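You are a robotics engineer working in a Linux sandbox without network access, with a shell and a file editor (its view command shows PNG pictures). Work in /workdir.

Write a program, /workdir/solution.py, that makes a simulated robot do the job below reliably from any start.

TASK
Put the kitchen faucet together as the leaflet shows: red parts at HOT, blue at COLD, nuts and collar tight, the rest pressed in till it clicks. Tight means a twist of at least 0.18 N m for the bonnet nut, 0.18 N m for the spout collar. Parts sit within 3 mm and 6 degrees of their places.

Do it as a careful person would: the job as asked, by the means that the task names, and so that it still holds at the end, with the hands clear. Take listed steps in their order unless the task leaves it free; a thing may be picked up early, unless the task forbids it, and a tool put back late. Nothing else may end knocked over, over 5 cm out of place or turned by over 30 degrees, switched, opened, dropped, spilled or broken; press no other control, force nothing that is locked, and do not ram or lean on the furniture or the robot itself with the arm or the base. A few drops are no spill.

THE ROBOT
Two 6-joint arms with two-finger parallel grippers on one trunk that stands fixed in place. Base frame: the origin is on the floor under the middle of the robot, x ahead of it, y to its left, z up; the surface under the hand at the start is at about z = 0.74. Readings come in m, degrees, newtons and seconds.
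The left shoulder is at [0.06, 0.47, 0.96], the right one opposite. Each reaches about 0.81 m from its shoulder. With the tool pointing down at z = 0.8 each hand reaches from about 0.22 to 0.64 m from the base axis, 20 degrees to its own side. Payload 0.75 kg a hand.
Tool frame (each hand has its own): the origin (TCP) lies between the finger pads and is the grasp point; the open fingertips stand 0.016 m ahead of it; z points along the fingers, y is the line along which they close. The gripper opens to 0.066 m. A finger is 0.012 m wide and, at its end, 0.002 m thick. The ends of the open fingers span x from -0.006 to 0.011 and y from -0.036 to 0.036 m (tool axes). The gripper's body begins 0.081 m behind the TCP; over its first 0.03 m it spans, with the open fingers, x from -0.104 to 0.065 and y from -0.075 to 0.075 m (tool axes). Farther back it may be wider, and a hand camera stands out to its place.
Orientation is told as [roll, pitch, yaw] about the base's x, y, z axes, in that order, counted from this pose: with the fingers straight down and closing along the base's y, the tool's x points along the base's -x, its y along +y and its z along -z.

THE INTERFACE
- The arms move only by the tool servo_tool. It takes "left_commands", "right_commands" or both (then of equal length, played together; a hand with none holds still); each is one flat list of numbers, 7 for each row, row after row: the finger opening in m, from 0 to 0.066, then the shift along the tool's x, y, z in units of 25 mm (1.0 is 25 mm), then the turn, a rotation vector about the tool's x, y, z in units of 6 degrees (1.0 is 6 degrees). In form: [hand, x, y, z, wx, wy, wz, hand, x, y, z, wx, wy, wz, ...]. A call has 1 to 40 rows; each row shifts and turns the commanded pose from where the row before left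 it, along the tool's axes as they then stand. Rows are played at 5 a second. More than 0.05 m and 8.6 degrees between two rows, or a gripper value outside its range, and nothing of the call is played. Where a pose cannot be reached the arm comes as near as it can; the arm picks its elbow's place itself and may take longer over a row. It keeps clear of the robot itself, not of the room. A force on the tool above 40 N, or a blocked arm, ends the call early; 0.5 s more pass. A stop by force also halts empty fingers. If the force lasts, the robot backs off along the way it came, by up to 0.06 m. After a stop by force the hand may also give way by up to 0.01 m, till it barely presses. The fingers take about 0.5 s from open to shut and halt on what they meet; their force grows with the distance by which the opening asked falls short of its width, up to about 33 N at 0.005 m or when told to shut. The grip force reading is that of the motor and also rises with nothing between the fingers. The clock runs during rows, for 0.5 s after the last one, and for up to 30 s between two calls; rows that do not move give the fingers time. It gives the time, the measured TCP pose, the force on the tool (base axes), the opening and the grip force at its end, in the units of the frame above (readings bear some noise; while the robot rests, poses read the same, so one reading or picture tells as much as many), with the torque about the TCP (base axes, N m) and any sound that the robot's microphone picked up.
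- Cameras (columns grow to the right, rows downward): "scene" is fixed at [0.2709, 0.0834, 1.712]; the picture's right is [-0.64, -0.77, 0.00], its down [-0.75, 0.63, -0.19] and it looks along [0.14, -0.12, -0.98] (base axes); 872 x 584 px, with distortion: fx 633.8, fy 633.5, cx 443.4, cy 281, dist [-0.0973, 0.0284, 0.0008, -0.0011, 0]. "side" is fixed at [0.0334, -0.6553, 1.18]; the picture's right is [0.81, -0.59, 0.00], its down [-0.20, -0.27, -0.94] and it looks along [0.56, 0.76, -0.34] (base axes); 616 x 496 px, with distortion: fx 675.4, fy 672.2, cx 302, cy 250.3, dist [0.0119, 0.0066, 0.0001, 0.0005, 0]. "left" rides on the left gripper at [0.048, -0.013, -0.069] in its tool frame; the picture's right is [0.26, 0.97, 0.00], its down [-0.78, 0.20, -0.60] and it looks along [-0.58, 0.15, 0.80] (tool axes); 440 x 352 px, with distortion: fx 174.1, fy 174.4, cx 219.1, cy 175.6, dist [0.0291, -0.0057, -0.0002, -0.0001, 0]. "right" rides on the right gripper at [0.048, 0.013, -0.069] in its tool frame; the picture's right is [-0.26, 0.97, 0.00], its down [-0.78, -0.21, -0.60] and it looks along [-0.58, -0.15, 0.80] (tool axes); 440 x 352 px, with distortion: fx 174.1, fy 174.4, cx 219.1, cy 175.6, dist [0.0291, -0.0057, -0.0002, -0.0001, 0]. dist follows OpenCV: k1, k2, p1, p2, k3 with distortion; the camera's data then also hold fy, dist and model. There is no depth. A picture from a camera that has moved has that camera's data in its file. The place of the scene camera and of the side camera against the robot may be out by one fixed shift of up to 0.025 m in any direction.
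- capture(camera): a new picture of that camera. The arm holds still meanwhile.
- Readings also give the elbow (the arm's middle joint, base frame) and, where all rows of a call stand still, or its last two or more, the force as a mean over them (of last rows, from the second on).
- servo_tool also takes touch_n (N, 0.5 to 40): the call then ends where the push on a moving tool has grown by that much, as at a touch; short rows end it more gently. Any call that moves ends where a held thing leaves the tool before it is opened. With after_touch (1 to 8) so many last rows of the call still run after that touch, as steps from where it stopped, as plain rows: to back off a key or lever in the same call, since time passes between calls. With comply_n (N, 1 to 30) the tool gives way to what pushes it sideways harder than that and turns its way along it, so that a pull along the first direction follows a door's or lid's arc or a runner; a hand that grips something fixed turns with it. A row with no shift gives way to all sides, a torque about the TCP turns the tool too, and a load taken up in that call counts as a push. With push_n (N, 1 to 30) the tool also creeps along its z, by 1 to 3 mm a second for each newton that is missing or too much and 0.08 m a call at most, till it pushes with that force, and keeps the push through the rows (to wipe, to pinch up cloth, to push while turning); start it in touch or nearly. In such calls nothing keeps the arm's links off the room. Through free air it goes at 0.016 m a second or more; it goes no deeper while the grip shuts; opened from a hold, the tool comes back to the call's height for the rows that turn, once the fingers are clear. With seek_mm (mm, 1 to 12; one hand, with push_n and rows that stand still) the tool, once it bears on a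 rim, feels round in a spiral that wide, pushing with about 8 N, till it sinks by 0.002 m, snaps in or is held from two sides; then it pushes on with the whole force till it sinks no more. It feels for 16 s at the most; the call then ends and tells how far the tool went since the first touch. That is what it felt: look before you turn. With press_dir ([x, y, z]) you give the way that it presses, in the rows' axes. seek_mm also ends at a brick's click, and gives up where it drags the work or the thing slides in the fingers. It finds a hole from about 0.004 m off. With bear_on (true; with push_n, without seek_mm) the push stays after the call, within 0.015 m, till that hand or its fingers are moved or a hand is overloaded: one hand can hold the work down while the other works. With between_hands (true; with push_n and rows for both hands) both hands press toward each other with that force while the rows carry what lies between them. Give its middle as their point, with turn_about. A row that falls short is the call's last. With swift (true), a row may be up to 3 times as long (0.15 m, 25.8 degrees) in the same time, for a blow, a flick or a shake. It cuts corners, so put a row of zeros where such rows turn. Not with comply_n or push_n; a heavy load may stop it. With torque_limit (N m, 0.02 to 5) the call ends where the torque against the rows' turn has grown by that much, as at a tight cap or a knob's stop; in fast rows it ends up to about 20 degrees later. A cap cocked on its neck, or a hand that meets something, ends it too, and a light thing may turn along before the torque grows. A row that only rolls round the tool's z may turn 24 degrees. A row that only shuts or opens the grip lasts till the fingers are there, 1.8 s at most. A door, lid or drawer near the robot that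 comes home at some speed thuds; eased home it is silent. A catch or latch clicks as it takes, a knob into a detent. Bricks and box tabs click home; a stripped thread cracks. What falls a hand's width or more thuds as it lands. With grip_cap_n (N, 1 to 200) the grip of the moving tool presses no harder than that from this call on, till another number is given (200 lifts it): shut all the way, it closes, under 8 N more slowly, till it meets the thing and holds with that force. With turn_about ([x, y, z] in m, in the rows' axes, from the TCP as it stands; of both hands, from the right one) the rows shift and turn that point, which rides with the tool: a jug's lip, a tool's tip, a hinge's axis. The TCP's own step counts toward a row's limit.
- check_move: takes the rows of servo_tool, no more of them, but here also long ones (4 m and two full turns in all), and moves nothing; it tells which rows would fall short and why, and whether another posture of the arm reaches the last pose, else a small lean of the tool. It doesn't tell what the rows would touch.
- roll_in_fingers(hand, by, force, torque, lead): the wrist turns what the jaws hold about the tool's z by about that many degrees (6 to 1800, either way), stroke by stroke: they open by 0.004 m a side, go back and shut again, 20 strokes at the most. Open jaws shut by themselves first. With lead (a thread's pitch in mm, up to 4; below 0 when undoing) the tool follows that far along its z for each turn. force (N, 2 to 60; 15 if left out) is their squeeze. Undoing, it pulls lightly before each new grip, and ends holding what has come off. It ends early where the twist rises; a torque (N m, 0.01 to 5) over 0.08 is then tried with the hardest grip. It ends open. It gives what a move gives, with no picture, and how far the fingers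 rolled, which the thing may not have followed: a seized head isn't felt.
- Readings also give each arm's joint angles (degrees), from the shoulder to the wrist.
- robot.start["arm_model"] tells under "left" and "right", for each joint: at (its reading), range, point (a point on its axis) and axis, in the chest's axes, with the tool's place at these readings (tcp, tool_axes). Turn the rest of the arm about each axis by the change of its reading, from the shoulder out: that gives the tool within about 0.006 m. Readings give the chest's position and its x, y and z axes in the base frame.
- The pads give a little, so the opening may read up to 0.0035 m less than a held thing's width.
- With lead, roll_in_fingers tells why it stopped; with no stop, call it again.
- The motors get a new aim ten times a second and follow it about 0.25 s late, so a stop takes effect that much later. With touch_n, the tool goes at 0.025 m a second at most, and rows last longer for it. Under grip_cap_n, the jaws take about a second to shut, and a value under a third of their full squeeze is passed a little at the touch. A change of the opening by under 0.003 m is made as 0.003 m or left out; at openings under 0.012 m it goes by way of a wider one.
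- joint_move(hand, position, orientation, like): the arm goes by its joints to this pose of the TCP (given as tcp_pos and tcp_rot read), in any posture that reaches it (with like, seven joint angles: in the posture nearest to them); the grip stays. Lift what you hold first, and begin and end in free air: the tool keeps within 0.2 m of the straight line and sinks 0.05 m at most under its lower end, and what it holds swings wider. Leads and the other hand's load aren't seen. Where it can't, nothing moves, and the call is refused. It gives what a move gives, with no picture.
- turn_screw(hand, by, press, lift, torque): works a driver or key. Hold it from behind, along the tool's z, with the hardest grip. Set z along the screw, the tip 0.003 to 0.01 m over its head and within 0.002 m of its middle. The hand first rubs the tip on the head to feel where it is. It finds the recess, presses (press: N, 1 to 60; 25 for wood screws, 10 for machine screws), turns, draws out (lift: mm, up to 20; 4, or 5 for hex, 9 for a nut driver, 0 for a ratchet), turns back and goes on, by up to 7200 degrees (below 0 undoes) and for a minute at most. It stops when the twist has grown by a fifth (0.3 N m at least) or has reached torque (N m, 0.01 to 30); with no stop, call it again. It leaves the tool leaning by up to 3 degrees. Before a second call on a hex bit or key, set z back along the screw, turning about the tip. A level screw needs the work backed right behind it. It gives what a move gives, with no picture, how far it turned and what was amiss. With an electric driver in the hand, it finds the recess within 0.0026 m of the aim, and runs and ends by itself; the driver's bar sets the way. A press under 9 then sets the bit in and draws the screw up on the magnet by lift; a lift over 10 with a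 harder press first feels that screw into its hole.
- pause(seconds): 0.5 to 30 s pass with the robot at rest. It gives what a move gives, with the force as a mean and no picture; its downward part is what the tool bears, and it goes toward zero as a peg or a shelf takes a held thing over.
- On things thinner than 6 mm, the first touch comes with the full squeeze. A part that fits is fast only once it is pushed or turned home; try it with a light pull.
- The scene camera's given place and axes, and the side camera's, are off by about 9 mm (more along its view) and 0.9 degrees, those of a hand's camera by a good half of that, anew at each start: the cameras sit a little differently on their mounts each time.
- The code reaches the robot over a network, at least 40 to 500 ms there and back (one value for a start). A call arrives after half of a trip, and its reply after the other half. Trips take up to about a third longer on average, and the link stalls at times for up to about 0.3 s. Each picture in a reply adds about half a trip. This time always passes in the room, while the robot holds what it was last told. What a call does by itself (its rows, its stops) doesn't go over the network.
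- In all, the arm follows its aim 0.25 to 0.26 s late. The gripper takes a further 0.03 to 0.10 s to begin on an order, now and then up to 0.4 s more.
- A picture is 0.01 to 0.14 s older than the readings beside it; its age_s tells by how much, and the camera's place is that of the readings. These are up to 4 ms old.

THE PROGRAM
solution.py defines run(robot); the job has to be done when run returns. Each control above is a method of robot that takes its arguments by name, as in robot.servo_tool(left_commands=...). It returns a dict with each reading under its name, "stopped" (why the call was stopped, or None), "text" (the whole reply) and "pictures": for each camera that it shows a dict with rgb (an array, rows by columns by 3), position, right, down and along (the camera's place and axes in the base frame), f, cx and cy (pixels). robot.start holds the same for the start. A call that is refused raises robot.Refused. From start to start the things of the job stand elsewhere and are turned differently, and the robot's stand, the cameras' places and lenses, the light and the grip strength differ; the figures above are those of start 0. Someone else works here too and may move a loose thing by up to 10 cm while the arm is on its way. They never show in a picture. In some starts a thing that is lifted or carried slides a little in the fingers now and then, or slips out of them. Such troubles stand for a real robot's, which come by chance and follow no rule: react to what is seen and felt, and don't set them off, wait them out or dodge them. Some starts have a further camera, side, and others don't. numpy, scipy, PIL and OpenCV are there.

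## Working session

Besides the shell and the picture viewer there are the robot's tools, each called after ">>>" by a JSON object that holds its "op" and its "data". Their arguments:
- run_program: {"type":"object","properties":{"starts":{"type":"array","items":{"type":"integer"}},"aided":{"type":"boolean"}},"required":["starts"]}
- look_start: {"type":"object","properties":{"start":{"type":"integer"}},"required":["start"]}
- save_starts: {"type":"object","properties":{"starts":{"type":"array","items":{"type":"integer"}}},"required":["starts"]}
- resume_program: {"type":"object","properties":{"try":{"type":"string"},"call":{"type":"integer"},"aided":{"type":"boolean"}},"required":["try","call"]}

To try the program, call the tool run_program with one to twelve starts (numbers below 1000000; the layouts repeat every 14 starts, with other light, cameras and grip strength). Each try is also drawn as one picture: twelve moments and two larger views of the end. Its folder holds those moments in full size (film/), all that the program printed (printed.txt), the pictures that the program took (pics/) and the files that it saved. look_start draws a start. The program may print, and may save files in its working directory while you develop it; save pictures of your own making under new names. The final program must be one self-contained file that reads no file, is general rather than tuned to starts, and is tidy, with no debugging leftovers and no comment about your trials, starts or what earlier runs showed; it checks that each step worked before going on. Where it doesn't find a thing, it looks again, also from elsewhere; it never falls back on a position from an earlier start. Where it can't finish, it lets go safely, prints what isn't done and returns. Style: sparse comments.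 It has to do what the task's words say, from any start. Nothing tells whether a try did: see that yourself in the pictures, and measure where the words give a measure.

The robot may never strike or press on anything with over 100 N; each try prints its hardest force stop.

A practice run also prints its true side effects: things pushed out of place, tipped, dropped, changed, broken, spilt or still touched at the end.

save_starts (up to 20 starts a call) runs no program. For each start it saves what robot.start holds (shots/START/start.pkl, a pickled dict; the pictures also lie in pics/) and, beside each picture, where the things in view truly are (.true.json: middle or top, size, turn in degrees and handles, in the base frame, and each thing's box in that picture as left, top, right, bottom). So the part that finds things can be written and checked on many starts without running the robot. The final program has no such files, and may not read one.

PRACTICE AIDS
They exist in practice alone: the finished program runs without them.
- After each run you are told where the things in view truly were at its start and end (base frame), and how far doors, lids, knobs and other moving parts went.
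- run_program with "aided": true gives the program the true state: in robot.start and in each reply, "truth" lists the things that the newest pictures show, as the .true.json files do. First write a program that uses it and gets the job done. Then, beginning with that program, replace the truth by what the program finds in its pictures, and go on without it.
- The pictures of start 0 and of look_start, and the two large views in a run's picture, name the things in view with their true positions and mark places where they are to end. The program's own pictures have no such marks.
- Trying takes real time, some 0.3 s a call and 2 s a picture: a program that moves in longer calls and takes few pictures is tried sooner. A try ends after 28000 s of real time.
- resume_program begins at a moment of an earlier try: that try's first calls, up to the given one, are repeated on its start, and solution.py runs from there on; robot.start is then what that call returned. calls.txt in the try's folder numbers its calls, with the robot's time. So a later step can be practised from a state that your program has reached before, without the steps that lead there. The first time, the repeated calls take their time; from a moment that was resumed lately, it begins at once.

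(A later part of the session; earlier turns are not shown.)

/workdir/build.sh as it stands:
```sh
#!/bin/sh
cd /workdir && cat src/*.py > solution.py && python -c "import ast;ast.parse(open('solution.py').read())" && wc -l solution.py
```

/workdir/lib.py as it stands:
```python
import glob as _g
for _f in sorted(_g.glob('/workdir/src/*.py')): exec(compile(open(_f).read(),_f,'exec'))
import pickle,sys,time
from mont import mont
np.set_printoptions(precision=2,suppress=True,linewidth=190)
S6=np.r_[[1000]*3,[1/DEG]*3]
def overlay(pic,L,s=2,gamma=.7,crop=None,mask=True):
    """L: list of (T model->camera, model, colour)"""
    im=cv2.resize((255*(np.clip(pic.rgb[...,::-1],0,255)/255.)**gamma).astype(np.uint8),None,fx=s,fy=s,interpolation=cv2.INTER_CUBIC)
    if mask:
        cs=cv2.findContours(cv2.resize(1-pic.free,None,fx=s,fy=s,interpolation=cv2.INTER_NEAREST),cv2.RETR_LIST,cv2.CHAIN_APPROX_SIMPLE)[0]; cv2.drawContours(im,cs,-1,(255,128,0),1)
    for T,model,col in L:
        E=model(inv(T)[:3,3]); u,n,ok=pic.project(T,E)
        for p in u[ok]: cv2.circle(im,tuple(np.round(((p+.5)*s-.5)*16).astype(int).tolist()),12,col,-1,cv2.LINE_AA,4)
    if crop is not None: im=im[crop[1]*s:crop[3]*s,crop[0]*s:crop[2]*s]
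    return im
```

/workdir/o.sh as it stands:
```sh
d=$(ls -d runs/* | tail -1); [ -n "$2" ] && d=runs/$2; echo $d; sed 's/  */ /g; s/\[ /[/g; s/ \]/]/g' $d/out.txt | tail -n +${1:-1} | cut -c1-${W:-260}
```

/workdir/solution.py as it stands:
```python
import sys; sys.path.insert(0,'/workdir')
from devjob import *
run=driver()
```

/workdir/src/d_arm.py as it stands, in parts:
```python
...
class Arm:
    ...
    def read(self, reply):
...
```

```bash
cd /workdir && cat > t101.py <<'E'
import glob,re,collections
R=collections.defaultdict(list)
for f in sorted(glob.glob('runs/03[5-9]*/out.txt')+glob.glob('runs/04[3-9]*/out.txt')):
    step=None; last=None
    for l in open(f):
        w=l.split()
        if len(w)>3 and w[2]=='STEP': step=' '.join(w[4:6]).replace(' cpu','').replace('red ','').replace('blue ','')
        if len(w)>3 and w[2] in('push','tamp') and 'snap' in l and step and w[3]!='0': R[step].append((int(w[3]),f[5:-8],w[0]))
        if len(w)>3 and w[2]=='STOP' and 'limit' in l: R[step].append((99,f[5:-8],w[0]))
for k,v in R.items(): print(k,sorted(collections.Counter(x[0] for x in v).items()),[x for x in v if x[0]>=32])
E
python t101.py; W=190 sh o.sh 1 044_start120 | grep -v "way \|TRUTH" | cut -d' ' -f1,3- | awk '$1>=722 && $1<=760';  W=190 sh o.sh 1 044_start118 | grep -v "way \|TRUTH" | cut -d' ' -f1,3- | awk '$1>=620 && $1<=636 || $1>=843 && $1<=862'
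```

```text
spout [(12, 3), (16, 12), (20, 11), (24, 10), (28, 7), (32, 4)] [(32, '035_start81', '711'), (32, '039_start91', '711'), (32, '044_start111', '750'), (32, '044_start120', '699')]
cross handle [(4, 2), (8, 3), (12, 4), (16, 12), (20, 17), (24, 16), (28, 15), (32, 9), (36, 6), (99, 7)] [(99, '035_start75', '756'), (99, '035_start75', '788'), (36, '035_start77', '752'), (32, '035_start78', '828'), (32, '035_start81', '754'), (36, '035_start83', '831'), (32, '039_start87', '824'), (99, '039_start88', '830'), (32, '039_start89', '858'), (36, '039_start90', '803'), (99, '039_start92', '797'), (36, '039_start96', '832'), (99, '039_start96', '875'), (32, '043_start100', '1122'), (32, '043_start104', '753'), (32, '043_start106', '830'), (36, '043_start98', '816'), (36, '043_start99', '831'), (32, '044_start115', '867'), (99, '044_start118', '857'), (32, '044_start119', '772'), (99, '044_start120', '736')]
button [(4, 21), (8, 46)] []
spout collar [(99, 1)] [(99, '039_start92', '319')]
723 inspect reg[-0.1 -0.1 -0.2] q 0.66 s 68 d [0.1 -0.0 -0.1 0.1 -0.1 -0.1] w 29.3 foot[-0.2 -0.0 33.9] tilt[-0.2 -0.2] yaw -90.3 | true-est [-0.5 0.3 0.1] yaw 269 tilt 0
724 push 0 l F[0.8 -1.8 2.3] Mz -0.02 w 29.3 foot[1.1 0.3 28.2] tilt[-0.1 0.4] yaw -89.9 
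725 push 3 l F[0.8 -0.1 2.6] Mz -0.02 w 27.2 foot[-2.7 3.3 24.0] tilt[0.9 -0.4] yaw -90.0 
726 push 0 l F[-5.3 5.9 12.6] Mz -0.02 w 27.0 foot[-2.1 2.8 23.6] tilt[0.5 -0.1] yaw -89.9 
727 push 4 l F[-1.6 3.9 13.5] Mz -0.04 w 27.0 foot[-2.0 2.7 23.2] tilt[0.3 0.0] yaw -89.9 
728 push 8 l F[-1.1 2.1 16.5] Mz 0.02 w 27.0 foot[-1.8 2.7 22.9] tilt[0.3 -0.0] yaw -89.9 
729 push 12 l F[-4.3 4.5 16.9] Mz 0.01 w 27.0 foot[-1.7 2.8 22.6] tilt[0.4 -0.2] yaw -89.8 
730 push 16 l F[-1.1 0.8 19.8] Mz 0.08 w 27.0 foot[-1.7 2.8 22.3] tilt[0.3 -0.3] yaw -90.0 
731 push 20 l F[7.2 -6.0 24.6] Mz 0.09 w 27.0 foot[-1.6 2.7 22.1] tilt[0.2 -0.4] yaw -90.3 
732 push 24 l F[4.4 -3.2 24.9] Mz -0.03 w 27.0 foot[-1.6 2.5 21.8] tilt[0.3 -0.3] yaw -90.2 
733 push 28 l F[2.5 -1.9 25.9] Mz 0.04 w 27.0 foot[-1.7 2.5 21.6] tilt[0.3 -0.3] yaw -89.9 
734 push 32 l F[6.3 -4.3 30.0] Mz 0.15 w 27.0 foot[-1.6 2.4 21.3] tilt[0.3 -0.4] yaw -90.6 
735 push 36 l F[4.6 -4.1 30.9] Mz -0.03 w 27.0 foot[-1.8 2.4 21.0] tilt[0.4 -0.3] yaw -90.3 
736 STOP stopped in row 3 (left hand): the force on the tool passed its limit at 42 N (the readings are from after the 
738 push 0 l F[-4.5 3.9 3.3] Mz -0.07 w 27.0 foot[-1.5 2.0 21.0] tilt[0.1 -0.3] yaw -90.3 
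739 push 0 l F[0.8 -0.8 -5.7] Mz 0.01 w 27.0 foot[-1.8 1.7 32.6] tilt[0.2 -0.2] yaw -90.3 
740 inspect-SLID reg[0.0 0.0 0.0] q 0.63 s 64 d [1.7 -0.2 0.1 0.8 -4.4 1.8] w 27.0 foot[-1.6 1.2 31.8] tilt[-2.9 2.9] yaw -92.2 | true-est [0.9 -0.9 -4.8] yaw 269 tilt 6
746 inspect reg[0.1 -0.1 0.0] q 0.66 s 67 d [-0.0 -0.1 0.2 0.2 -0.2 0.6] w 27.0 foot[0.6 -0.1 33.1] tilt[-0.4 0.1] yaw -90.5 | true-est [1.7 -1.6 -2.1] yaw -89 tilt 2
747 push 0 l F[-2.5 2.5 4.7] Mz -0.06 w 27.0 foot[1.3 -0.9 32.0] tilt[-0.6 0.3] yaw -90.5 
748 push 3 l F[-2.0 2.2 -0.2] Mz -0.05 w 27.0 foot[-2.2 1.8 27.6] tilt[0.5 -0.5] yaw -90.5 
750 SEEK l F[1.0 -0.4 1.3] Mz -0.01 w 26.8 foot[-1.3 1.4 17.7] tilt[0.5 -0.3] yaw -90.0 []
751 push 0 l F[-1.5 2.8 6.8] Mz -0.05 w 26.8 foot[-1.1 1.3 17.6] tilt[0.3 -0.2] yaw -90.0 
752 push 4 l F[-0.9 1.9 8.6] Mz -0.03 w 26.8 foot[-1.2 1.3 17.5] tilt[0.3 -0.2] yaw -90.0 
753 push 8 l F[2.9 -1.9 12.0] Mz 0.01 w 26.8 foot[-1.4 1.3 17.1] tilt[0.3 -0.3] yaw -90.3 
754 push 12 l F[1.7 -1.4 15.2] Mz 0.00 w 26.8 foot[-1.6 1.5 17.0] tilt[0.3 -0.3] yaw -90.3 
755 push 16 l F[4.8 -3.5 18.0] Mz -0.09 w 26.8 foot[-1.8 1.6 16.9] tilt[0.4 -0.3] yaw -90.2 
756 push 20 l F[7.0 -5.2 19.0] Mz -0.07 w 26.8 foot[-1.7 1.7 16.9] tilt[0.3 -0.4] yaw -90.1 
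757 push 24 l F[5.7 -4.6 20.9] Mz 0.14 w 26.8 foot[-1.9 1.6 16.2] tilt[0.4 -0.4] yaw -90.2 snap
758 push 0 l F[1.5 0.5 5.7] Mz -0.02 w 26.8 foot[-1.7 1.5 16.2] tilt[0.3 -0.4] yaw -90.2 
620 inspect reg- q 0.91 s 20 d [-0.1 -0.0 0.2 0.0 -0.0 -0.0] w 17.5 foot[-219.0 -49.8 -66.1] tilt[-0.1 -0.1] | true-est [1.5 -0.3 0.1] yaw -30 tilt 0
630 set down
630 pick right spout [70.9 -216.1 742.0] az 95 lean 45 strain 3.0
633 TROUBLE spout: the spout isn't in its place
843 push 0 r F[2.5 1.3 9.6] Mz 0.06 w 26.0 foot[0.9 0.9 32.6] tilt[-0.4 -0.3] yaw 90.2 
844 push 3 r F[-4.0 -2.9 3.7] Mz 0.03 w 25.8 foot[-0.9 -0.0 32.5] tilt[0.1 0.0] yaw 90.3 
846 SEEK it sank and bears again, or is held fro r F[-7.2 -7.3 -7.6] Mz 0.11 w 25.5 foot[-3.7 -3.1 20.0] tilt[2.1 1.9] yaw 90.2 []
847 push 0 r F[5.3 3.7 2.4] Mz -0.02 w 25.5 foot[-2.7 -2.7 19.9] tilt[0.4 0.7] yaw 90.0 
848 push 4 r F[-5.1 -5.1 7.5] Mz -0.01 w 25.5 foot[-2.6 -2.6 19.7] tilt[0.3 0.6] yaw 89.9 
849 push 8 r F[-5.5 -4.7 11.3] Mz -0.06 w 25.5 foot[-2.6 -2.6 19.5] tilt[0.4 0.5] yaw 90.3 
850 push 12 r F[-2.4 -2.0 15.0] Mz 0.07 w 25.5 foot[-2.8 -2.6 19.2] tilt[0.5 0.5] yaw 89.8 
851 push 16 r F[2.4 2.5 18.2] Mz -0.13 w 25.5 foot[-2.7 -2.6 19.0] tilt[0.5 0.6] yaw 90.0 
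852 push 20 r F[2.6 2.2 22.3] Mz -0.06 w 25.5 foot[-2.6 -2.6 18.8] tilt[0.4 0.6] yaw 90.0 
853 push 24 r F[5.1 3.3 22.3] Mz -0.05 w 25.5 foot[-2.7 -2.7 18.5] tilt[0.6 0.6] yaw 90.0 
854 push 28 r F[4.4 4.0 25.5] Mz -0.02 w 25.5 foot[-2.7 -2.7 18.3] tilt[0.6 0.6] yaw 90.0 
855 push 32 r F[7.9 6.0 29.1] Mz -0.06 w 25.5 foot[-2.7 -2.7 18.0] tilt[0.6 0.6] yaw 90.1 
856 push 36 r F[-0.8 -1.2 30.4] Mz -0.03 w 25.5 foot[-2.6 -2.7 17.4] tilt[0.6 0.7] yaw 90.1 
857 STOP stopped in row 3 (right hand): the force on the tool passed its limit at 40 N (the readings are from after the snap
861 CHECK cross handle reg[-0.0 -0.1 -0.1] rise 0.9 q 0.57 yaw 91.8 | true-est [0.6 -0.3 0.3] yaw 88 tilt 0
861 STEP 9 red button cpu 271
861 pick left red button [17.7 238.7 752.9] az -21 lean 20 strain 3.9
```

```bash
cd /workdir && for a in 035_start75:756 035_start75:788 039_start88:830 039_start92:797 039_start96:875 039_start92:319; do r=${a%:*}; n=${a#*:}; echo == $a; W=250 sh o.sh 1 $r | grep -v "way \|TRUTH" | cut -d' ' -f1,3- | awk -v n=$n '$1>=n-2 && $1<=n+4' | sed 's/stopped in row.*limit//; s/(the readings.*after the//' | cut -c1-150; done
```

```text
== 035_start75:756
754 push 32 l F[-1.4 -0.5 31.9] Mz -0.01 w 26.1 foot[-3.9 3.1 21.1] tilt[0.4 -0.7] yaw 179.9 
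755 push 36 l F[10.2 -8.8 36.5] Mz 0.03 w 26.1 foot[-3.9 3.0 20.7] tilt[0.4 -0.6] yaw 179.9 
756 STOP  at 40 N  
758 push 0 l F[-16.3 11.8 2.3] Mz 0.13 w 26.1 foot[-4.1 2.4 21.1] tilt[0.5 -0.8] yaw 179.8 
759 push 0 l F[0.6 -0.8 -5.3] Mz -0.07 w 26.1 foot[-1.7 0.6 35.7] tilt[0.0 -0.3] yaw -179.9 
760 inspect-SLID reg[0.2 0.8 0.2] q 0.63 s 66 d [-0.7 -0.0 2.4 0.1 -6.9 0.8] w 26.1 foot[2.2 -3.0 34.6] tilt[-4.9 4.8] yaw 179.0 | true-est [-0.9 1.6 
== 035_start75:788
786 push 28 l F[8.3 -6.6 27.8] Mz -0.04 w 25.2 foot[-1.8 0.9 17.0] tilt[0.5 -0.2] yaw 179.8 
787 push 32 l F[4.7 -4.2 29.0] Mz -0.12 w 25.5 foot[-1.6 0.9 16.3] tilt[0.5 -0.3] yaw 179.8 
788 STOP  at 40 N  snap
792 CHECK cross handle reg[0.1 -0.1 -0.1] rise 1.1 q 0.69 yaw -179.2 | true-est [0.3 -0.4 0.3] yaw 88 tilt 0
792 STEP 8 cross handle cpu 110
792 pick right cross handle [-151.6 -63.3 740.2] az 120 lean 20 strain 1.3
== 039_start88:830
828 push 28 l F[8.6 -6.7 26.3] Mz -0.07 w 25.2 foot[0.9 0.0 14.3] tilt[0.0 -0.2] yaw -90.1 
829 push 32 l F[-1.6 1.0 25.2] Mz -0.01 w 25.2 foot[0.9 0.1 14.1] tilt[0.0 -0.2] yaw -90.1 
830 STOP  at 40 N  snap
834 CHECK cross handle reg[0.1 -0.2 -0.2] rise 0.8 q 0.66 yaw -91.8 | true-est [0.4 0.3 0.3] yaw -89 tilt 0
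834 STEP 8 cross handle cpu 208
834 pick right cross handle [-190.4 -234.8 740.1] az 79 lean 20 strain 1.5
== 039_start92:797
795 push 28 l F[11.1 -10.6 21.1] Mz -0.02 w 26.8 foot[-0.6 0.1 16.0] tilt[0.1 -0.1] yaw -90.2 
796 push 32 l F[19.7 -17.0 25.4] Mz -0.08 w 26.8 foot[-0.7 0.2 15.6] tilt[0.1 -0.1] yaw -90.1 
797 STOP  at 40 N  snap
801 CHECK cross handle reg[0.0 0.1 -0.2] rise 0.9 q 0.60 yaw -92.0 | true-est [0.2 0.3 0.3] yaw -89 tilt 0
801 STEP 8 cross handle cpu 158
801 pick right cross handle [-202.0 -61.6 740.1] az 71 lean 20 strain 0.3
== 039_start96:875
873 push 32 r F[9.6 8.3 28.1] Mz -0.16 w 25.0 foot[1.2 1.4 14.1] tilt[-0.3 -0.2] yaw -0.1 
874 push 36 r F[13.1 10.6 32.5] Mz -0.15 w 25.0 foot[1.5 1.2 13.9] tilt[-0.4 -0.2] yaw -0.0 
875 STOP  at 40 N  
877 push 0 r F[-1.7 0.0 1.2] Mz -0.06 w 25.0 foot[1.6 2.0 15.0] tilt[-0.6 -0.4] yaw 0.0 
878 push 0 r F[-2.2 -0.7 -5.0] Mz 0.04 w 25.0 foot[-0.7 -0.1 35.3] tilt[-0.1 -0.0] yaw -0.3 
879 inspect-SLID reg[0.0 0.0 -0.1] q 0.56 s 59 d [2.2 0.0 -2.6 -0.2 -7.4 -1.6] w 25.0 foot[-0.5 0.2 37.5] tilt[-5.3 -5.2] yaw 1.4 | true-est [-1.1 -1.
== 039_start92:319
319 STOP  at 44 N  
320 TROUBLE spout collar:  at 44 N  stop); the commanded pose is now the measured one
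322 stroke 51 l F[16.9 -21.4 -7.0] Mz 0.51 w 39.6
322 strokes right 35.0 [66. 16.]
```

```bash
cd /workdir && ./build.sh && python - <<'E'
import ast,re,collections
src=open('solution.py').read(); tree=ast.parse(src)
names=collections.Counter(); stores=collections.Counter()
for n in ast.walk(tree):
    if isinstance(n,ast.Name): (names if isinstance(n.ctx,ast.Load) else stores)[n.id]+=1
    elif isinstance(n,ast.Attribute): (names if isinstance(n.ctx,ast.Load) else stores)[n.attr]+=1
    elif isinstance(n,(ast.FunctionDef,ast.ClassDef)): stores[n.name]+=1
    elif isinstance(n,ast.arg): stores[n.arg]+=1
    elif isinstance(n,ast.alias): stores[(n.asname or n.name)]+=1
print('never read:',[k for k in stores if not names[k]])
for f in ast.walk(tree):
    if isinstance(f,ast.FunctionDef):
        ld={n.id for n in ast.walk(f) if isinstance(n,ast.Name) and isinstance(n.ctx,ast.Load)}
        st={n.id for n in ast.walk(f) if isinstance(n,ast.Name) and isinstance(n.ctx,ast.Store)}|{a.arg for a in f.args.args}
        u=st-ld-{'_','self'}
        if u: print(f.name,u)
L=src.splitlines(); print(len(L),'long',collections.Counter(min(len(l)//10*10,160) for l in L if len(l)>=120))
print([ (i+1,l.strip()[:150]) for i,l in enumerate(L) if '#' in l])
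E
grep -n "\.force\b\|\.squeeze\|\.reply\|\.torque\|\.opening" solution.py | grep -v "recipe\.\|RECIPES" | cut -c1-150
```

```text
1817 solution.py
never read: ['run', '__call__', '_', 'squeeze']
limbs {'eye'}
hides {'eye'}
__call__ {'eye'}
1817 long Counter({120: 33, 130: 13, 140: 3})
[(16, '# ---------------------------------------------------------------- geometry'), (93, '# ---------------------------------------------------------------- edge fitting'), (279, "# A model maps the eye's place to its visible edges: points, tangents, outward directions, kinds."), (323, '# ---------------------------------------------------------------- shapes'), (598, '# How many there are of each shape, the holes in the boards that parts come in (mm), and where to look first for the others.'), (609, '# Tilts from which a part that is let go drops into a stance nearer to upright.'), (613, '# ---------------------------------------------------------------- one arm'), (625, "PLATFORM = .15, .82  # front and top of the robot's own stand"), (626, "PAD, WRIST = np.array([.0034, 0, .011]), np.array([0, 0, -.2])  # the middle of the grip and of the wrist, in the tool's frame"), (671, '# Kinematics'), (731, '# Motion'), (875, '# Sight'), (940, '# ---------------------------------------------------------------- the work area'), (1170, '# ---------------------------------------------------------------- the job'), (1204, "# The left hand's x, y, z, azimuth and lean; the right hand's are their mirror images."), (1209, 'ROLLED_OVER = np.array([-25, -30, -35, -40]) * DEG  # leans that reach under the spout'), (1377, '# Looking'), (1484, '# Planning'), (1553, 'spin = upright(0, 0 if thing.stance.period else bearing(grasp[:3, 2]))  # what stands on its head can tip any way'), (1559, '# Handling')]
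668:        self.opening, self.sag, self.drift, self.rub = OPEN, SAG.copy(), np.zeros(6), np.zeros(6)
740:        self.width, self.squeeze = float(get("width")), float(get("gripper_force"))
741:        self.force = self.base[:3, :3] @ get("mean force" if f"{self.side}_mean force" in reply else "force")
742:        self.torque = self.base[:3, :3] @ get("wrist_torque")
743:        self.reply = reply
754:        self.opening = self.opening if opening is None else float(np.clip(opening, 0, OPEN))
762:                rows.append(([self.opening, *(shift / .025), *(step[3:] / n / (6 * DEG))], aim))
778:        self.servo([self.opening, 0, 0, 0, 0, 0, 0] * 3, push_n=5, seek_mm=4, press_dir=(-self.tool[2, :3]).tolist())
1178:        self.grip, self.opening, self.hover, self.rest, self.home = np.array([grip, opening, hover, rest, home]) * MM
1180:        self.finish, self.force, self.leans = finish, force, np.array(leans) * DEG
1347:                arm.grip(max(arm.opening, arm.width + .012))
1784:                twists.append(arm.torque[2])
```

```bash
cd /workdir && ls && wc -l src/*.py && cat build.sh stub.sh && cat devjob.py
```

```text
__pycache__
axes006.pkl
build.sh
cams010.pkl
dev.py
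devjob.py
e1.py
e2.py
e3.py
e4.py
e5.py
e6.py
ed.py
exp.py
fr.pkl
lg.py
lib.py
mont.py
o.sh
old
pics
plot.py
prep.py
probeA.pkl
runs
sh.py
shots
solution.py
src
start0
stub.sh
t100.py
t101.py
t31.py
t32.py
t33.py
t34.py
t35.py
t36.py
t37.py
t38.py
t40.py
t41.py
t42.py
t43.py
t44.py
t45.py
t46.py
t47.py
t48.py
t49.py
t50.py
t51.py
t52.py
t53.py
t54.py
t55.py
t56.py
t57.py
t58.py
t59.py
t60.py
t61.py
t62.py
t63.py
t64.py
t65.py
t66.py
t67.py
t68.py
t69.py
t70.py
t71.py
t72.py
t73.py
t74.py
t75.py
t76.py
t77.py
t78.py
t79.py
t80.py
t81.py
t82.py
t83.py
t84.py
t85.py
t86.py
t87.py
t88.py
t89.py
t90.py
t91.py
t92.py
t93.py
t94.py
t95.py
t96.py
t97.py
t98.py
t99.py
tev.py
util.py
v
   90 src/a_geom.py
  230 src/b_vision.py
  290 src/c_models.py
  327 src/d_arm.py
  230 src/e_room.py
  650 src/f_job.py
 1817 total
#!/bin/sh
cd /workdir && cat src/*.py > solution.py && python -c "import ast;ast.parse(open('solution.py').read())" && wc -l solution.py
#!/bin/sh
cd /workdir && printf "import sys; sys.path.insert(0,'/workdir')\nfrom devjob import *\nrun=driver($1)\n" > solution.py
from dev import *
import json,functools
from PIL import Image
NAMES={'red valve cartridge':RED_CARTRIDGE,'blue valve cartridge':BLUE_CARTRIDGE,'red index button':RED_BUTTON,'blue index button':BLUE_BUTTON,'bonnet nut':NUT,'spout collar':COLLAR,'cross handle':HANDLE,'spout bushing':BUSHING,'spout board':SPOUT_BOARD,'cartridge board':CARTRIDGE_BOARD,'gooseneck spout':SPOUT}
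class DevStop(Exception): pass
G=dict(job=None,rb=None,B=None,pics=[],depth=0)
def true_base(arms):
    l,r=[apply(pose(a.errors[:3])@a.base,a.points[1]) for a in arms]; d=l-r
    return upright((l+r)/2*[1,1,0],np.arctan2(d[1],d[0])-np.pi/2)@pose([-.06,0,0])
def f1(x): return '['+' '.join(f'{v:.1f}' for v in np.ravel(x))+']'
def yawof(T): return np.degrees(logm(T[:3,:3])[2])
def tiltof(T): return np.degrees(np.arccos(np.clip(T[2,2],-1,1)))
def tru(shape,p):
    rb=G['rb']; B=G['B'] if G['B'] is not None else true_base(G['job'].arms)
    c=[t for t in rb.truth or [] if NAMES.get(t['name']) is shape]
    if not c: return ''
    pos=lambda t:apply(B@upright([*t['centre'][:2],t['foot_top_z'][0]],(t['yaw']+90)*DEG),[.0565*(shape is SPOUT),0,0])
    t=min(c,key=lambda t:norm(pos(t)-p))
    return f"| true-est {f1((pos(t)-p)*1000)} yaw {t['yaw']+90:.0f} tilt {t['tilt']}"
def log(*a): rb=G['rb']; say(rb.n,f't{rb.time:.0f}',*a)
def state(a): return f"{a.side[0]} F{f1(a.force)} Mz {a.torque[2]:.2f} w {a.width*1000:.1f}"
def partstate(a):
    T=a.tool@a.held; port=min((HOT,MIDDLE,COLD),key=lambda c:norm((T[:3,3]-c)[:2]))+PORT_TOP*UP
    return f"foot{f1((T[:3,3]-port)*1000)} tilt{f1(np.degrees(T[:2,2]))}"+(f" yaw {yawof(T):.1f}" if a.thing.shape.period else '')
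def hook(cls,name,after=None,before=None):
    f=getattr(cls,name)
    @functools.wraps(f)
    def g(*a,**k):
        if G['rb'] is None: return f(*a,**k)
        c=before(*a,**k) if before else None
        r=f(*a,**k)
        if after: after(r,c,*a,**k)
        return r
    setattr(cls,name,g)
def note(pic,L):
    if G['pics']: G['pics'][-1]['L']+=L
def a_look(pic,c,a): G['pics'].append(dict(n=G['rb'].n,side=a.side,T=pic.T,eye=a.eye,w=a.width,L=[],tag='',q=a.q,held=a.held if a.thing else None)); 
hook(Arm,'look',a_look)
def a_reg(ok,T0,a,pic,model=None):
    P=next(P for P in G['pics'][::-1] if P['q'] is pic.q or (P['q']==pic.q).all()); P['T']=pic.T; P['ok']=ok; G['reg']='reg'+(f1((untwist(inv(T0)@pic.T)*S6)[:3]) if ok else '-')
hook(Arm,'register',a_reg,lambda a,pic,model=None:pic.T)
def shname(s): return next(k for k,v in SHAPES.items() if v is s)
def mark(tag,*L):
    P=G['pics'][-1]; P['tag']=tag; P['L']+=[(shname(s),T) for s,T in L]
_fu=fit_upright
def b_loc(job,a,th,wide=False): G['fits']=[]; return th.T
def a_loc(d,T0,job,a,th,wide=False):
    f=min(G["fits"],key=lambda f:norm((f.T@th.stance.rest-th.T)[:3,3])); mark('locate',(th.shape,th.T))
    log('  locate',G['reg'],f'q {f.quality:.2f} s {f.support:.0f} alt',f1([10*g.quality for g in G['fits'] if norm(g.T-f.T)>.004 and g.quality>.25]),'d',f1((untwist(inv(T0)@th.T)*S6)[[0,1,5]]),tru(th.shape,th.p))
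import lib
def fit_upright_logged(*a):
    f=_fu(*a); G.setdefault('fits',[]).append(f); return f
lib.__dict__['fit_upright']=fit_upright_logged
hook(Job,'locate',a_loc,b_loc)
def a_insp(f,h0,job,a,w=None):
    T=a.tool@a.held
    for P in G['pics'][-1-bool(w):]: P['tag']='inspect'; P['L'].append((shname(BARE_SPOUT if a.thing.shape is SPOUT else a.thing.shape),T))
    log('  inspect'+'-SLID'*bool(norm((inv(G['g0'])@a.gripped)[:2,2:])>1e-6),G['reg'],f'q {f.quality:.2f} s {f.support:.0f} d',f1((np.r_[apply(a.held,RECIPES[a.thing.shape].grip*UP)-apply(h0,RECIPES[a.thing.shape].grip*UP),logm(a.held[:3,:3]@h0[:3,:3].T)])*S6),f'w {a.width*1000:.1f}',partstate(a),tru(a.thing.shape,T[:3,3]))
hook(Job,'inspect',a_insp,lambda job,a,w=None:(G.__setitem__('g0',a.gripped),a.held)[1])
hook(Arm,'seek',lambda r,c,a:log('   SEEK',str(G['rb'].log[-2][-1]['stopped'])[30:70],state(a),partstate(a),a.sounds))
def a_find(path,t0,rm):
    if len(rm.nodes)>2 or not path: log('  way',rm.arm.side[0],len(path),'rows',len(rm.nodes),'nodes',len(rm.edges),'edges',f'{time.process_time()-t0:.1f}s','toll',f'{rm.toll(path).max():.1f}' if path else '-')
hook(Roadmap,'find',a_find,lambda rm:time.process_time())
_search=search
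def search_logged(*a,**k):
    G['last_fit']=f=_search(*a,**k); return f
lib.__dict__['search']=search_logged
def a_check(r,c,job,a,th,port): mark('check',(th.shape,G['last_fit'].T)); log('  CHECK',th.shape.name,G['reg'],f'rise {(r if r is not None else np.nan)*1000:.1f} q {G["last_fit"].quality:.2f} yaw {yawof(th.T):.1f}',tru(th.shape,port+UP*(PORT_TOP+RECIPES[th.shape].home)))
hook(Job,'check',a_check)
def b_pick(job,a,th,g):
    T=th.T@g; log(' pick',a.side,th.shape.name,f1(th.p*1000),f'az {np.degrees(np.arctan2(-T[1,1]*0-T[0,1],T[1,1])):.0f} lean {np.degrees(np.arccos(-T[2,2])):.0f} strain {job.room.strain(a,[T],gripper_points(RECIPES[th.shape].opening),th):.1f}')
hook(Job,'pick',None,b_pick)
hook(Arm,'jump',None,lambda a,q:log('   STOP',str(a.reply['stopped'])[:110],a.reply.get('heard') or '') if a.reply.get('stopped') and 'sank' not in str(a.reply['stopped']) else None)
hook(Job,'set_down',lambda r,c,job,a,s,st:log(' set down'),lambda job,a,s,st:log(' set_down',f1(s*1000),'tilt',round(st.tilt/DEG)))
hook(Job,'berth',lambda r,c,*a,**k:G.__setitem__('berth',r))
hook(Job,'strokes',lambda r,c,*a:log('  strokes',r[0].side,np.degrees(r[1]).round(),np.degrees(r[2][[0,-1]]).round()))
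lib.__dict__['print']=lambda *a:log('TROUBLE',*[str(x)[:200] for x in a]) if G['rb'] else print(*a)
def a_follow(r,c,a,path,load=None,tip=None,**k):
    if load is not None and a.thing and norm((a.tool@a.held)[:2,3]*[1,0])<.01 and abs((a.tool@a.held)[1,3])<.12: log(f'   push {norm(a.load):.0f}',state(a),partstate(a),a.reply.get('heard') or '')
    elif load is not None and not a.thing and a.opening==0: G.setdefault('mz',[]).append(f"{a.torque[2]*100:.0f}"+(a.reply.get('heard') or '')); G['last']=state(a)
    elif G.get('mz'): log('   stroke',' '.join(G.pop('mz')),G['last'])
    elif a.reply.get('heard'): log('   heard',a.reply['heard'])
hook(Arm,'follow',a_follow)
hook(Arm,'follow',lambda r,c,a,path,load=None,tip=None,**k:G.setdefault('moves',[]).append(dict(n=G['rb'].n,side=a.side,q0=c[0],aim0=c[1],goal=path[-1],prev=path[-2] if len(path)>1 else c[0],rows=len(path),aim=a.aim,q=a.q,rub=a.rub,heft=a.heft(a.q),load=load is not None,held=a.thing.shape.name if a.thing else '',w=a.width)),lambda a,*x,**k:(a.q,a.aim))
hook(Arm,'grip',lambda r,c,a,o,**k:log('  grip',state(a),a.squeeze,a.reply.get('heard') or '') if o==0 and k.get('grip_cap_n')==200 else None)
def a_stock(r,c,room,pics):
    job=G['job']; rb=G['rb']
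    log('stock',len(pics),'pics:',', '.join(f"{t.shape.name} {f1(t.p*1000)}"+(f" TILT {t.stance.tilt/DEG:.0f}" if t.stance.tilt else '') for t in room.things if t.state!=FITTED))
    if G['B'] is not None and rb.truth:
        seen={(t['name'],tuple(t['centre'][:2])):t for l in rb.log[-36:] for t in l[-1].get('truth') or []}
        log('TRUTH',', '.join(f"{t['name']} {f1(apply(G['B'],t['centre'])*1000)} t{t['tilt']}" for t in seen.values() if t['name'] in NAMES))
        G['stocks']=G.get('stocks',0)+1
        if G['stocks']>8: G['stocks']=0; raise DevStop('dev: enough surveys')
    if G['B'] is None and rb.truth:
        B=true_base(job.arms); seen={(t['name'],tuple(t['centre'][:2])):t for l in rb.log[-40:] for t in l[-1].get('truth') or []}; P=[];Q=[]
        for t in seen.values():
            sh=NAMES.get(t['name'])
            for th in room.things:
                if th.shape is sh and isinstance(sh,Part) and sh is not SPOUT and norm((apply(B,t['centre'])-th.p)[:2])<.02: P.append(t['centre'][:2]); Q.append(th.p[:2])
        P,Q=np.array(P),np.array(Q); z=lambda X:(X-X.mean(0))@[1,1j]; ang=np.angle((z(Q)*z(P).conj()).sum()); R=expm(UP*ang); G['B']=pose(np.r_[Q.mean(0),0]-R@np.r_[P.mean(0),0],R); log('B',f1(G['B'][:3,3]*1000),np.degrees(ang).round(1))
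hook(Room,'take_stock',a_stock)
def save(name):
    job=G['job']; rb=G['rb']
    P(open(f'ck_{name}.pkl','wb')).dump((rb.n,[{k:v for k,v in a.__dict__.items() if k!='robot'} for a in job.arms],dict(room=job.room,done=job.done,B=G['B'],rest={k:v for k,v in job.__dict__.items() if k not in('arms','room','done','arm','faults','robot')})))
def b_build(job,shape,port): G['stocks']=0; save(job.done); log('STEP',job.done,shape.name,f'cpu {time.process_time():.0f}')
def load(path,rb):
    arms,ex=restore(path,rb); job=Job.__new__(Job); job.__dict__.update(ex.get('rest',{})); job.arm=None; job.robot=rb; job.arms,job.room,job.done=arms,ex['room'],ex['done']; G['B']=ex['B']
    job.faults=(Trouble,getattr(rb,'Refused',Trouble)); job.__dict__.setdefault('surveys',1)
    for a in arms:
        a.__dict__.setdefault('failures',[])
        if isinstance(a.sightings,list): a.sightings={tuple(q):(s,w) for q,s,w in a.sightings}
    for t in job.room.things: t.__dict__.setdefault('state',FITTED if t.__dict__.get('fitted') else LOOSE); t.__dict__.setdefault('home',False); t.__dict__.setdefault('doubtful',False); t.__dict__.setdefault('stance',t.shape)
    return job
def final():
    rb=G['rb']
    if not rb.truth: return
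    T={}
    for c in('scene','left','right'):
        for t in rb.capture(camera=c).get('truth') or []: T[t['name'],tuple(t['centre'])]=t
    rb.truth=list(T.values()); bad=[]
    for sh,port in STEPS:
        s=tru(sh,port+UP*(PORT_TOP+RECIPES[sh].home)); say('FINAL',sh.name,s)
def dump():
    pickle.dump(G.pop('moves',[]),open('moves.pkl','wb')); pickle.dump(G['pics'],open('pics.pkl','wb')); pickle.dump([(n,name,{a:b for a,b in k.items() if not a.endswith('commands')},r) for n,name,k,r in G['rb'].log],open('log.pkl','wb'))
def driver(ck=None,upto=len(STEPS),only=None,prep=None):
    def run(robot):
        rb=Proxy(robot); LOG[0]=None; G.update(rb=rb,B=None,pics=[]); t0=time.process_time()
        try:
            if ck:
                job=G['job']=load(ck,rb)
                for a in job.arms: a.read(robot.start) if a.side+'_tcp_pos' in robot.start else None
            else:
                job=G['job']=Job(rb); job.begin()
            try:
                for i in range(job.done,upto):
                    if prep: prep(job,i)
                    if only is None or i in only: b_build(job,*STEPS[i]); job.persist(STEPS[i][0].name,job.build,*STEPS[i])
                    job.done+=1
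                save(job.done)
            except (Trouble,robot.Refused,DevStop) as t: log('GAVE UP',t); print('GAVE UP',t)
            job.leave(); final(); log('END done',job.done,f'cpu {time.process_time()-t0:.0f}'); print('done',job.done)
        except Exception: say(traceback.format_exc()); print(traceback.format_exc()[-500:])
        finally: dump()
    return run
def picture(run,d):
    f=d['file']; j=json.load(open(f+'.json')); j=j.get('camera',j); j['rgb']=np.array(Image.open(f+'.png').convert('RGB')); p=Picture(j); p.T=d['T']
    for h in gripper_hulls(d['w']): p.cover(apply(inv(d['eye']),h))
    return p

def pictures(run):
    import glob
    D=pickle.load(open(f'/workdir/runs/{run}/pics.pkl','rb'))
    F=sorted((f[:-5] for f in glob.glob(f'/workdir/runs/{run}/pics/*.json') if f.endswith(('left.json','right.json')) and not os.path.basename(f).startswith('000')),key=lambda f:int(os.path.basename(f).split('_')[0]))
    if not glob.glob(f'/workdir/runs/{run}/pics/000*'): F=F[1:]
    for d,f in zip(D,F): d['file']=f; assert f.endswith(d['side']),(d['n'],f)
    return D

def shift(job,shape,spot,k=0):
    th=[t for t in job.room.things if t.shape is shape and t.state==LOOSE][k]; spot=np.array([*spot,TABLE])
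    s,arm,grasp=job.plan(th,spot,shape); log('DEV shift',shape.name,s)
    if arm and job.pick(arm,th,grasp): job.set_down(arm,spot,shape)
hook(Job,'tamp',lambda r,c,job,th,port:log('  tamped',r),lambda job,th,port:log(' TAMP'))
hook(Descent,'push',lambda r,c,d,z,force=0:None if d.arm.thing else log(f'   tamp {force}',state(d.arm),f'level {d.level*1000:.1f}',d.arm.sounds))
hook(Job,'overhead',lambda r,c,job:(G.setdefault('scenes',[]).append((G['rb'].n,r.T if r else None)),None if r else log('  no overhead')))
def a_exam(r,c,job,th):
    for P in G['pics'][c:]: P['tag']='examine'; P['L'].append((shname(th.stance),th.T@inv(th.stance.rest)))
    log('  EXAMINE',th.shape.name,len(G['pics'])-c,'views -> tilt',round(th.stance.tilt/DEG),f1(th.p*1000),tru(th.shape,th.p))
hook(Job,'examine',a_exam,lambda job,th:len(G['pics']))
```

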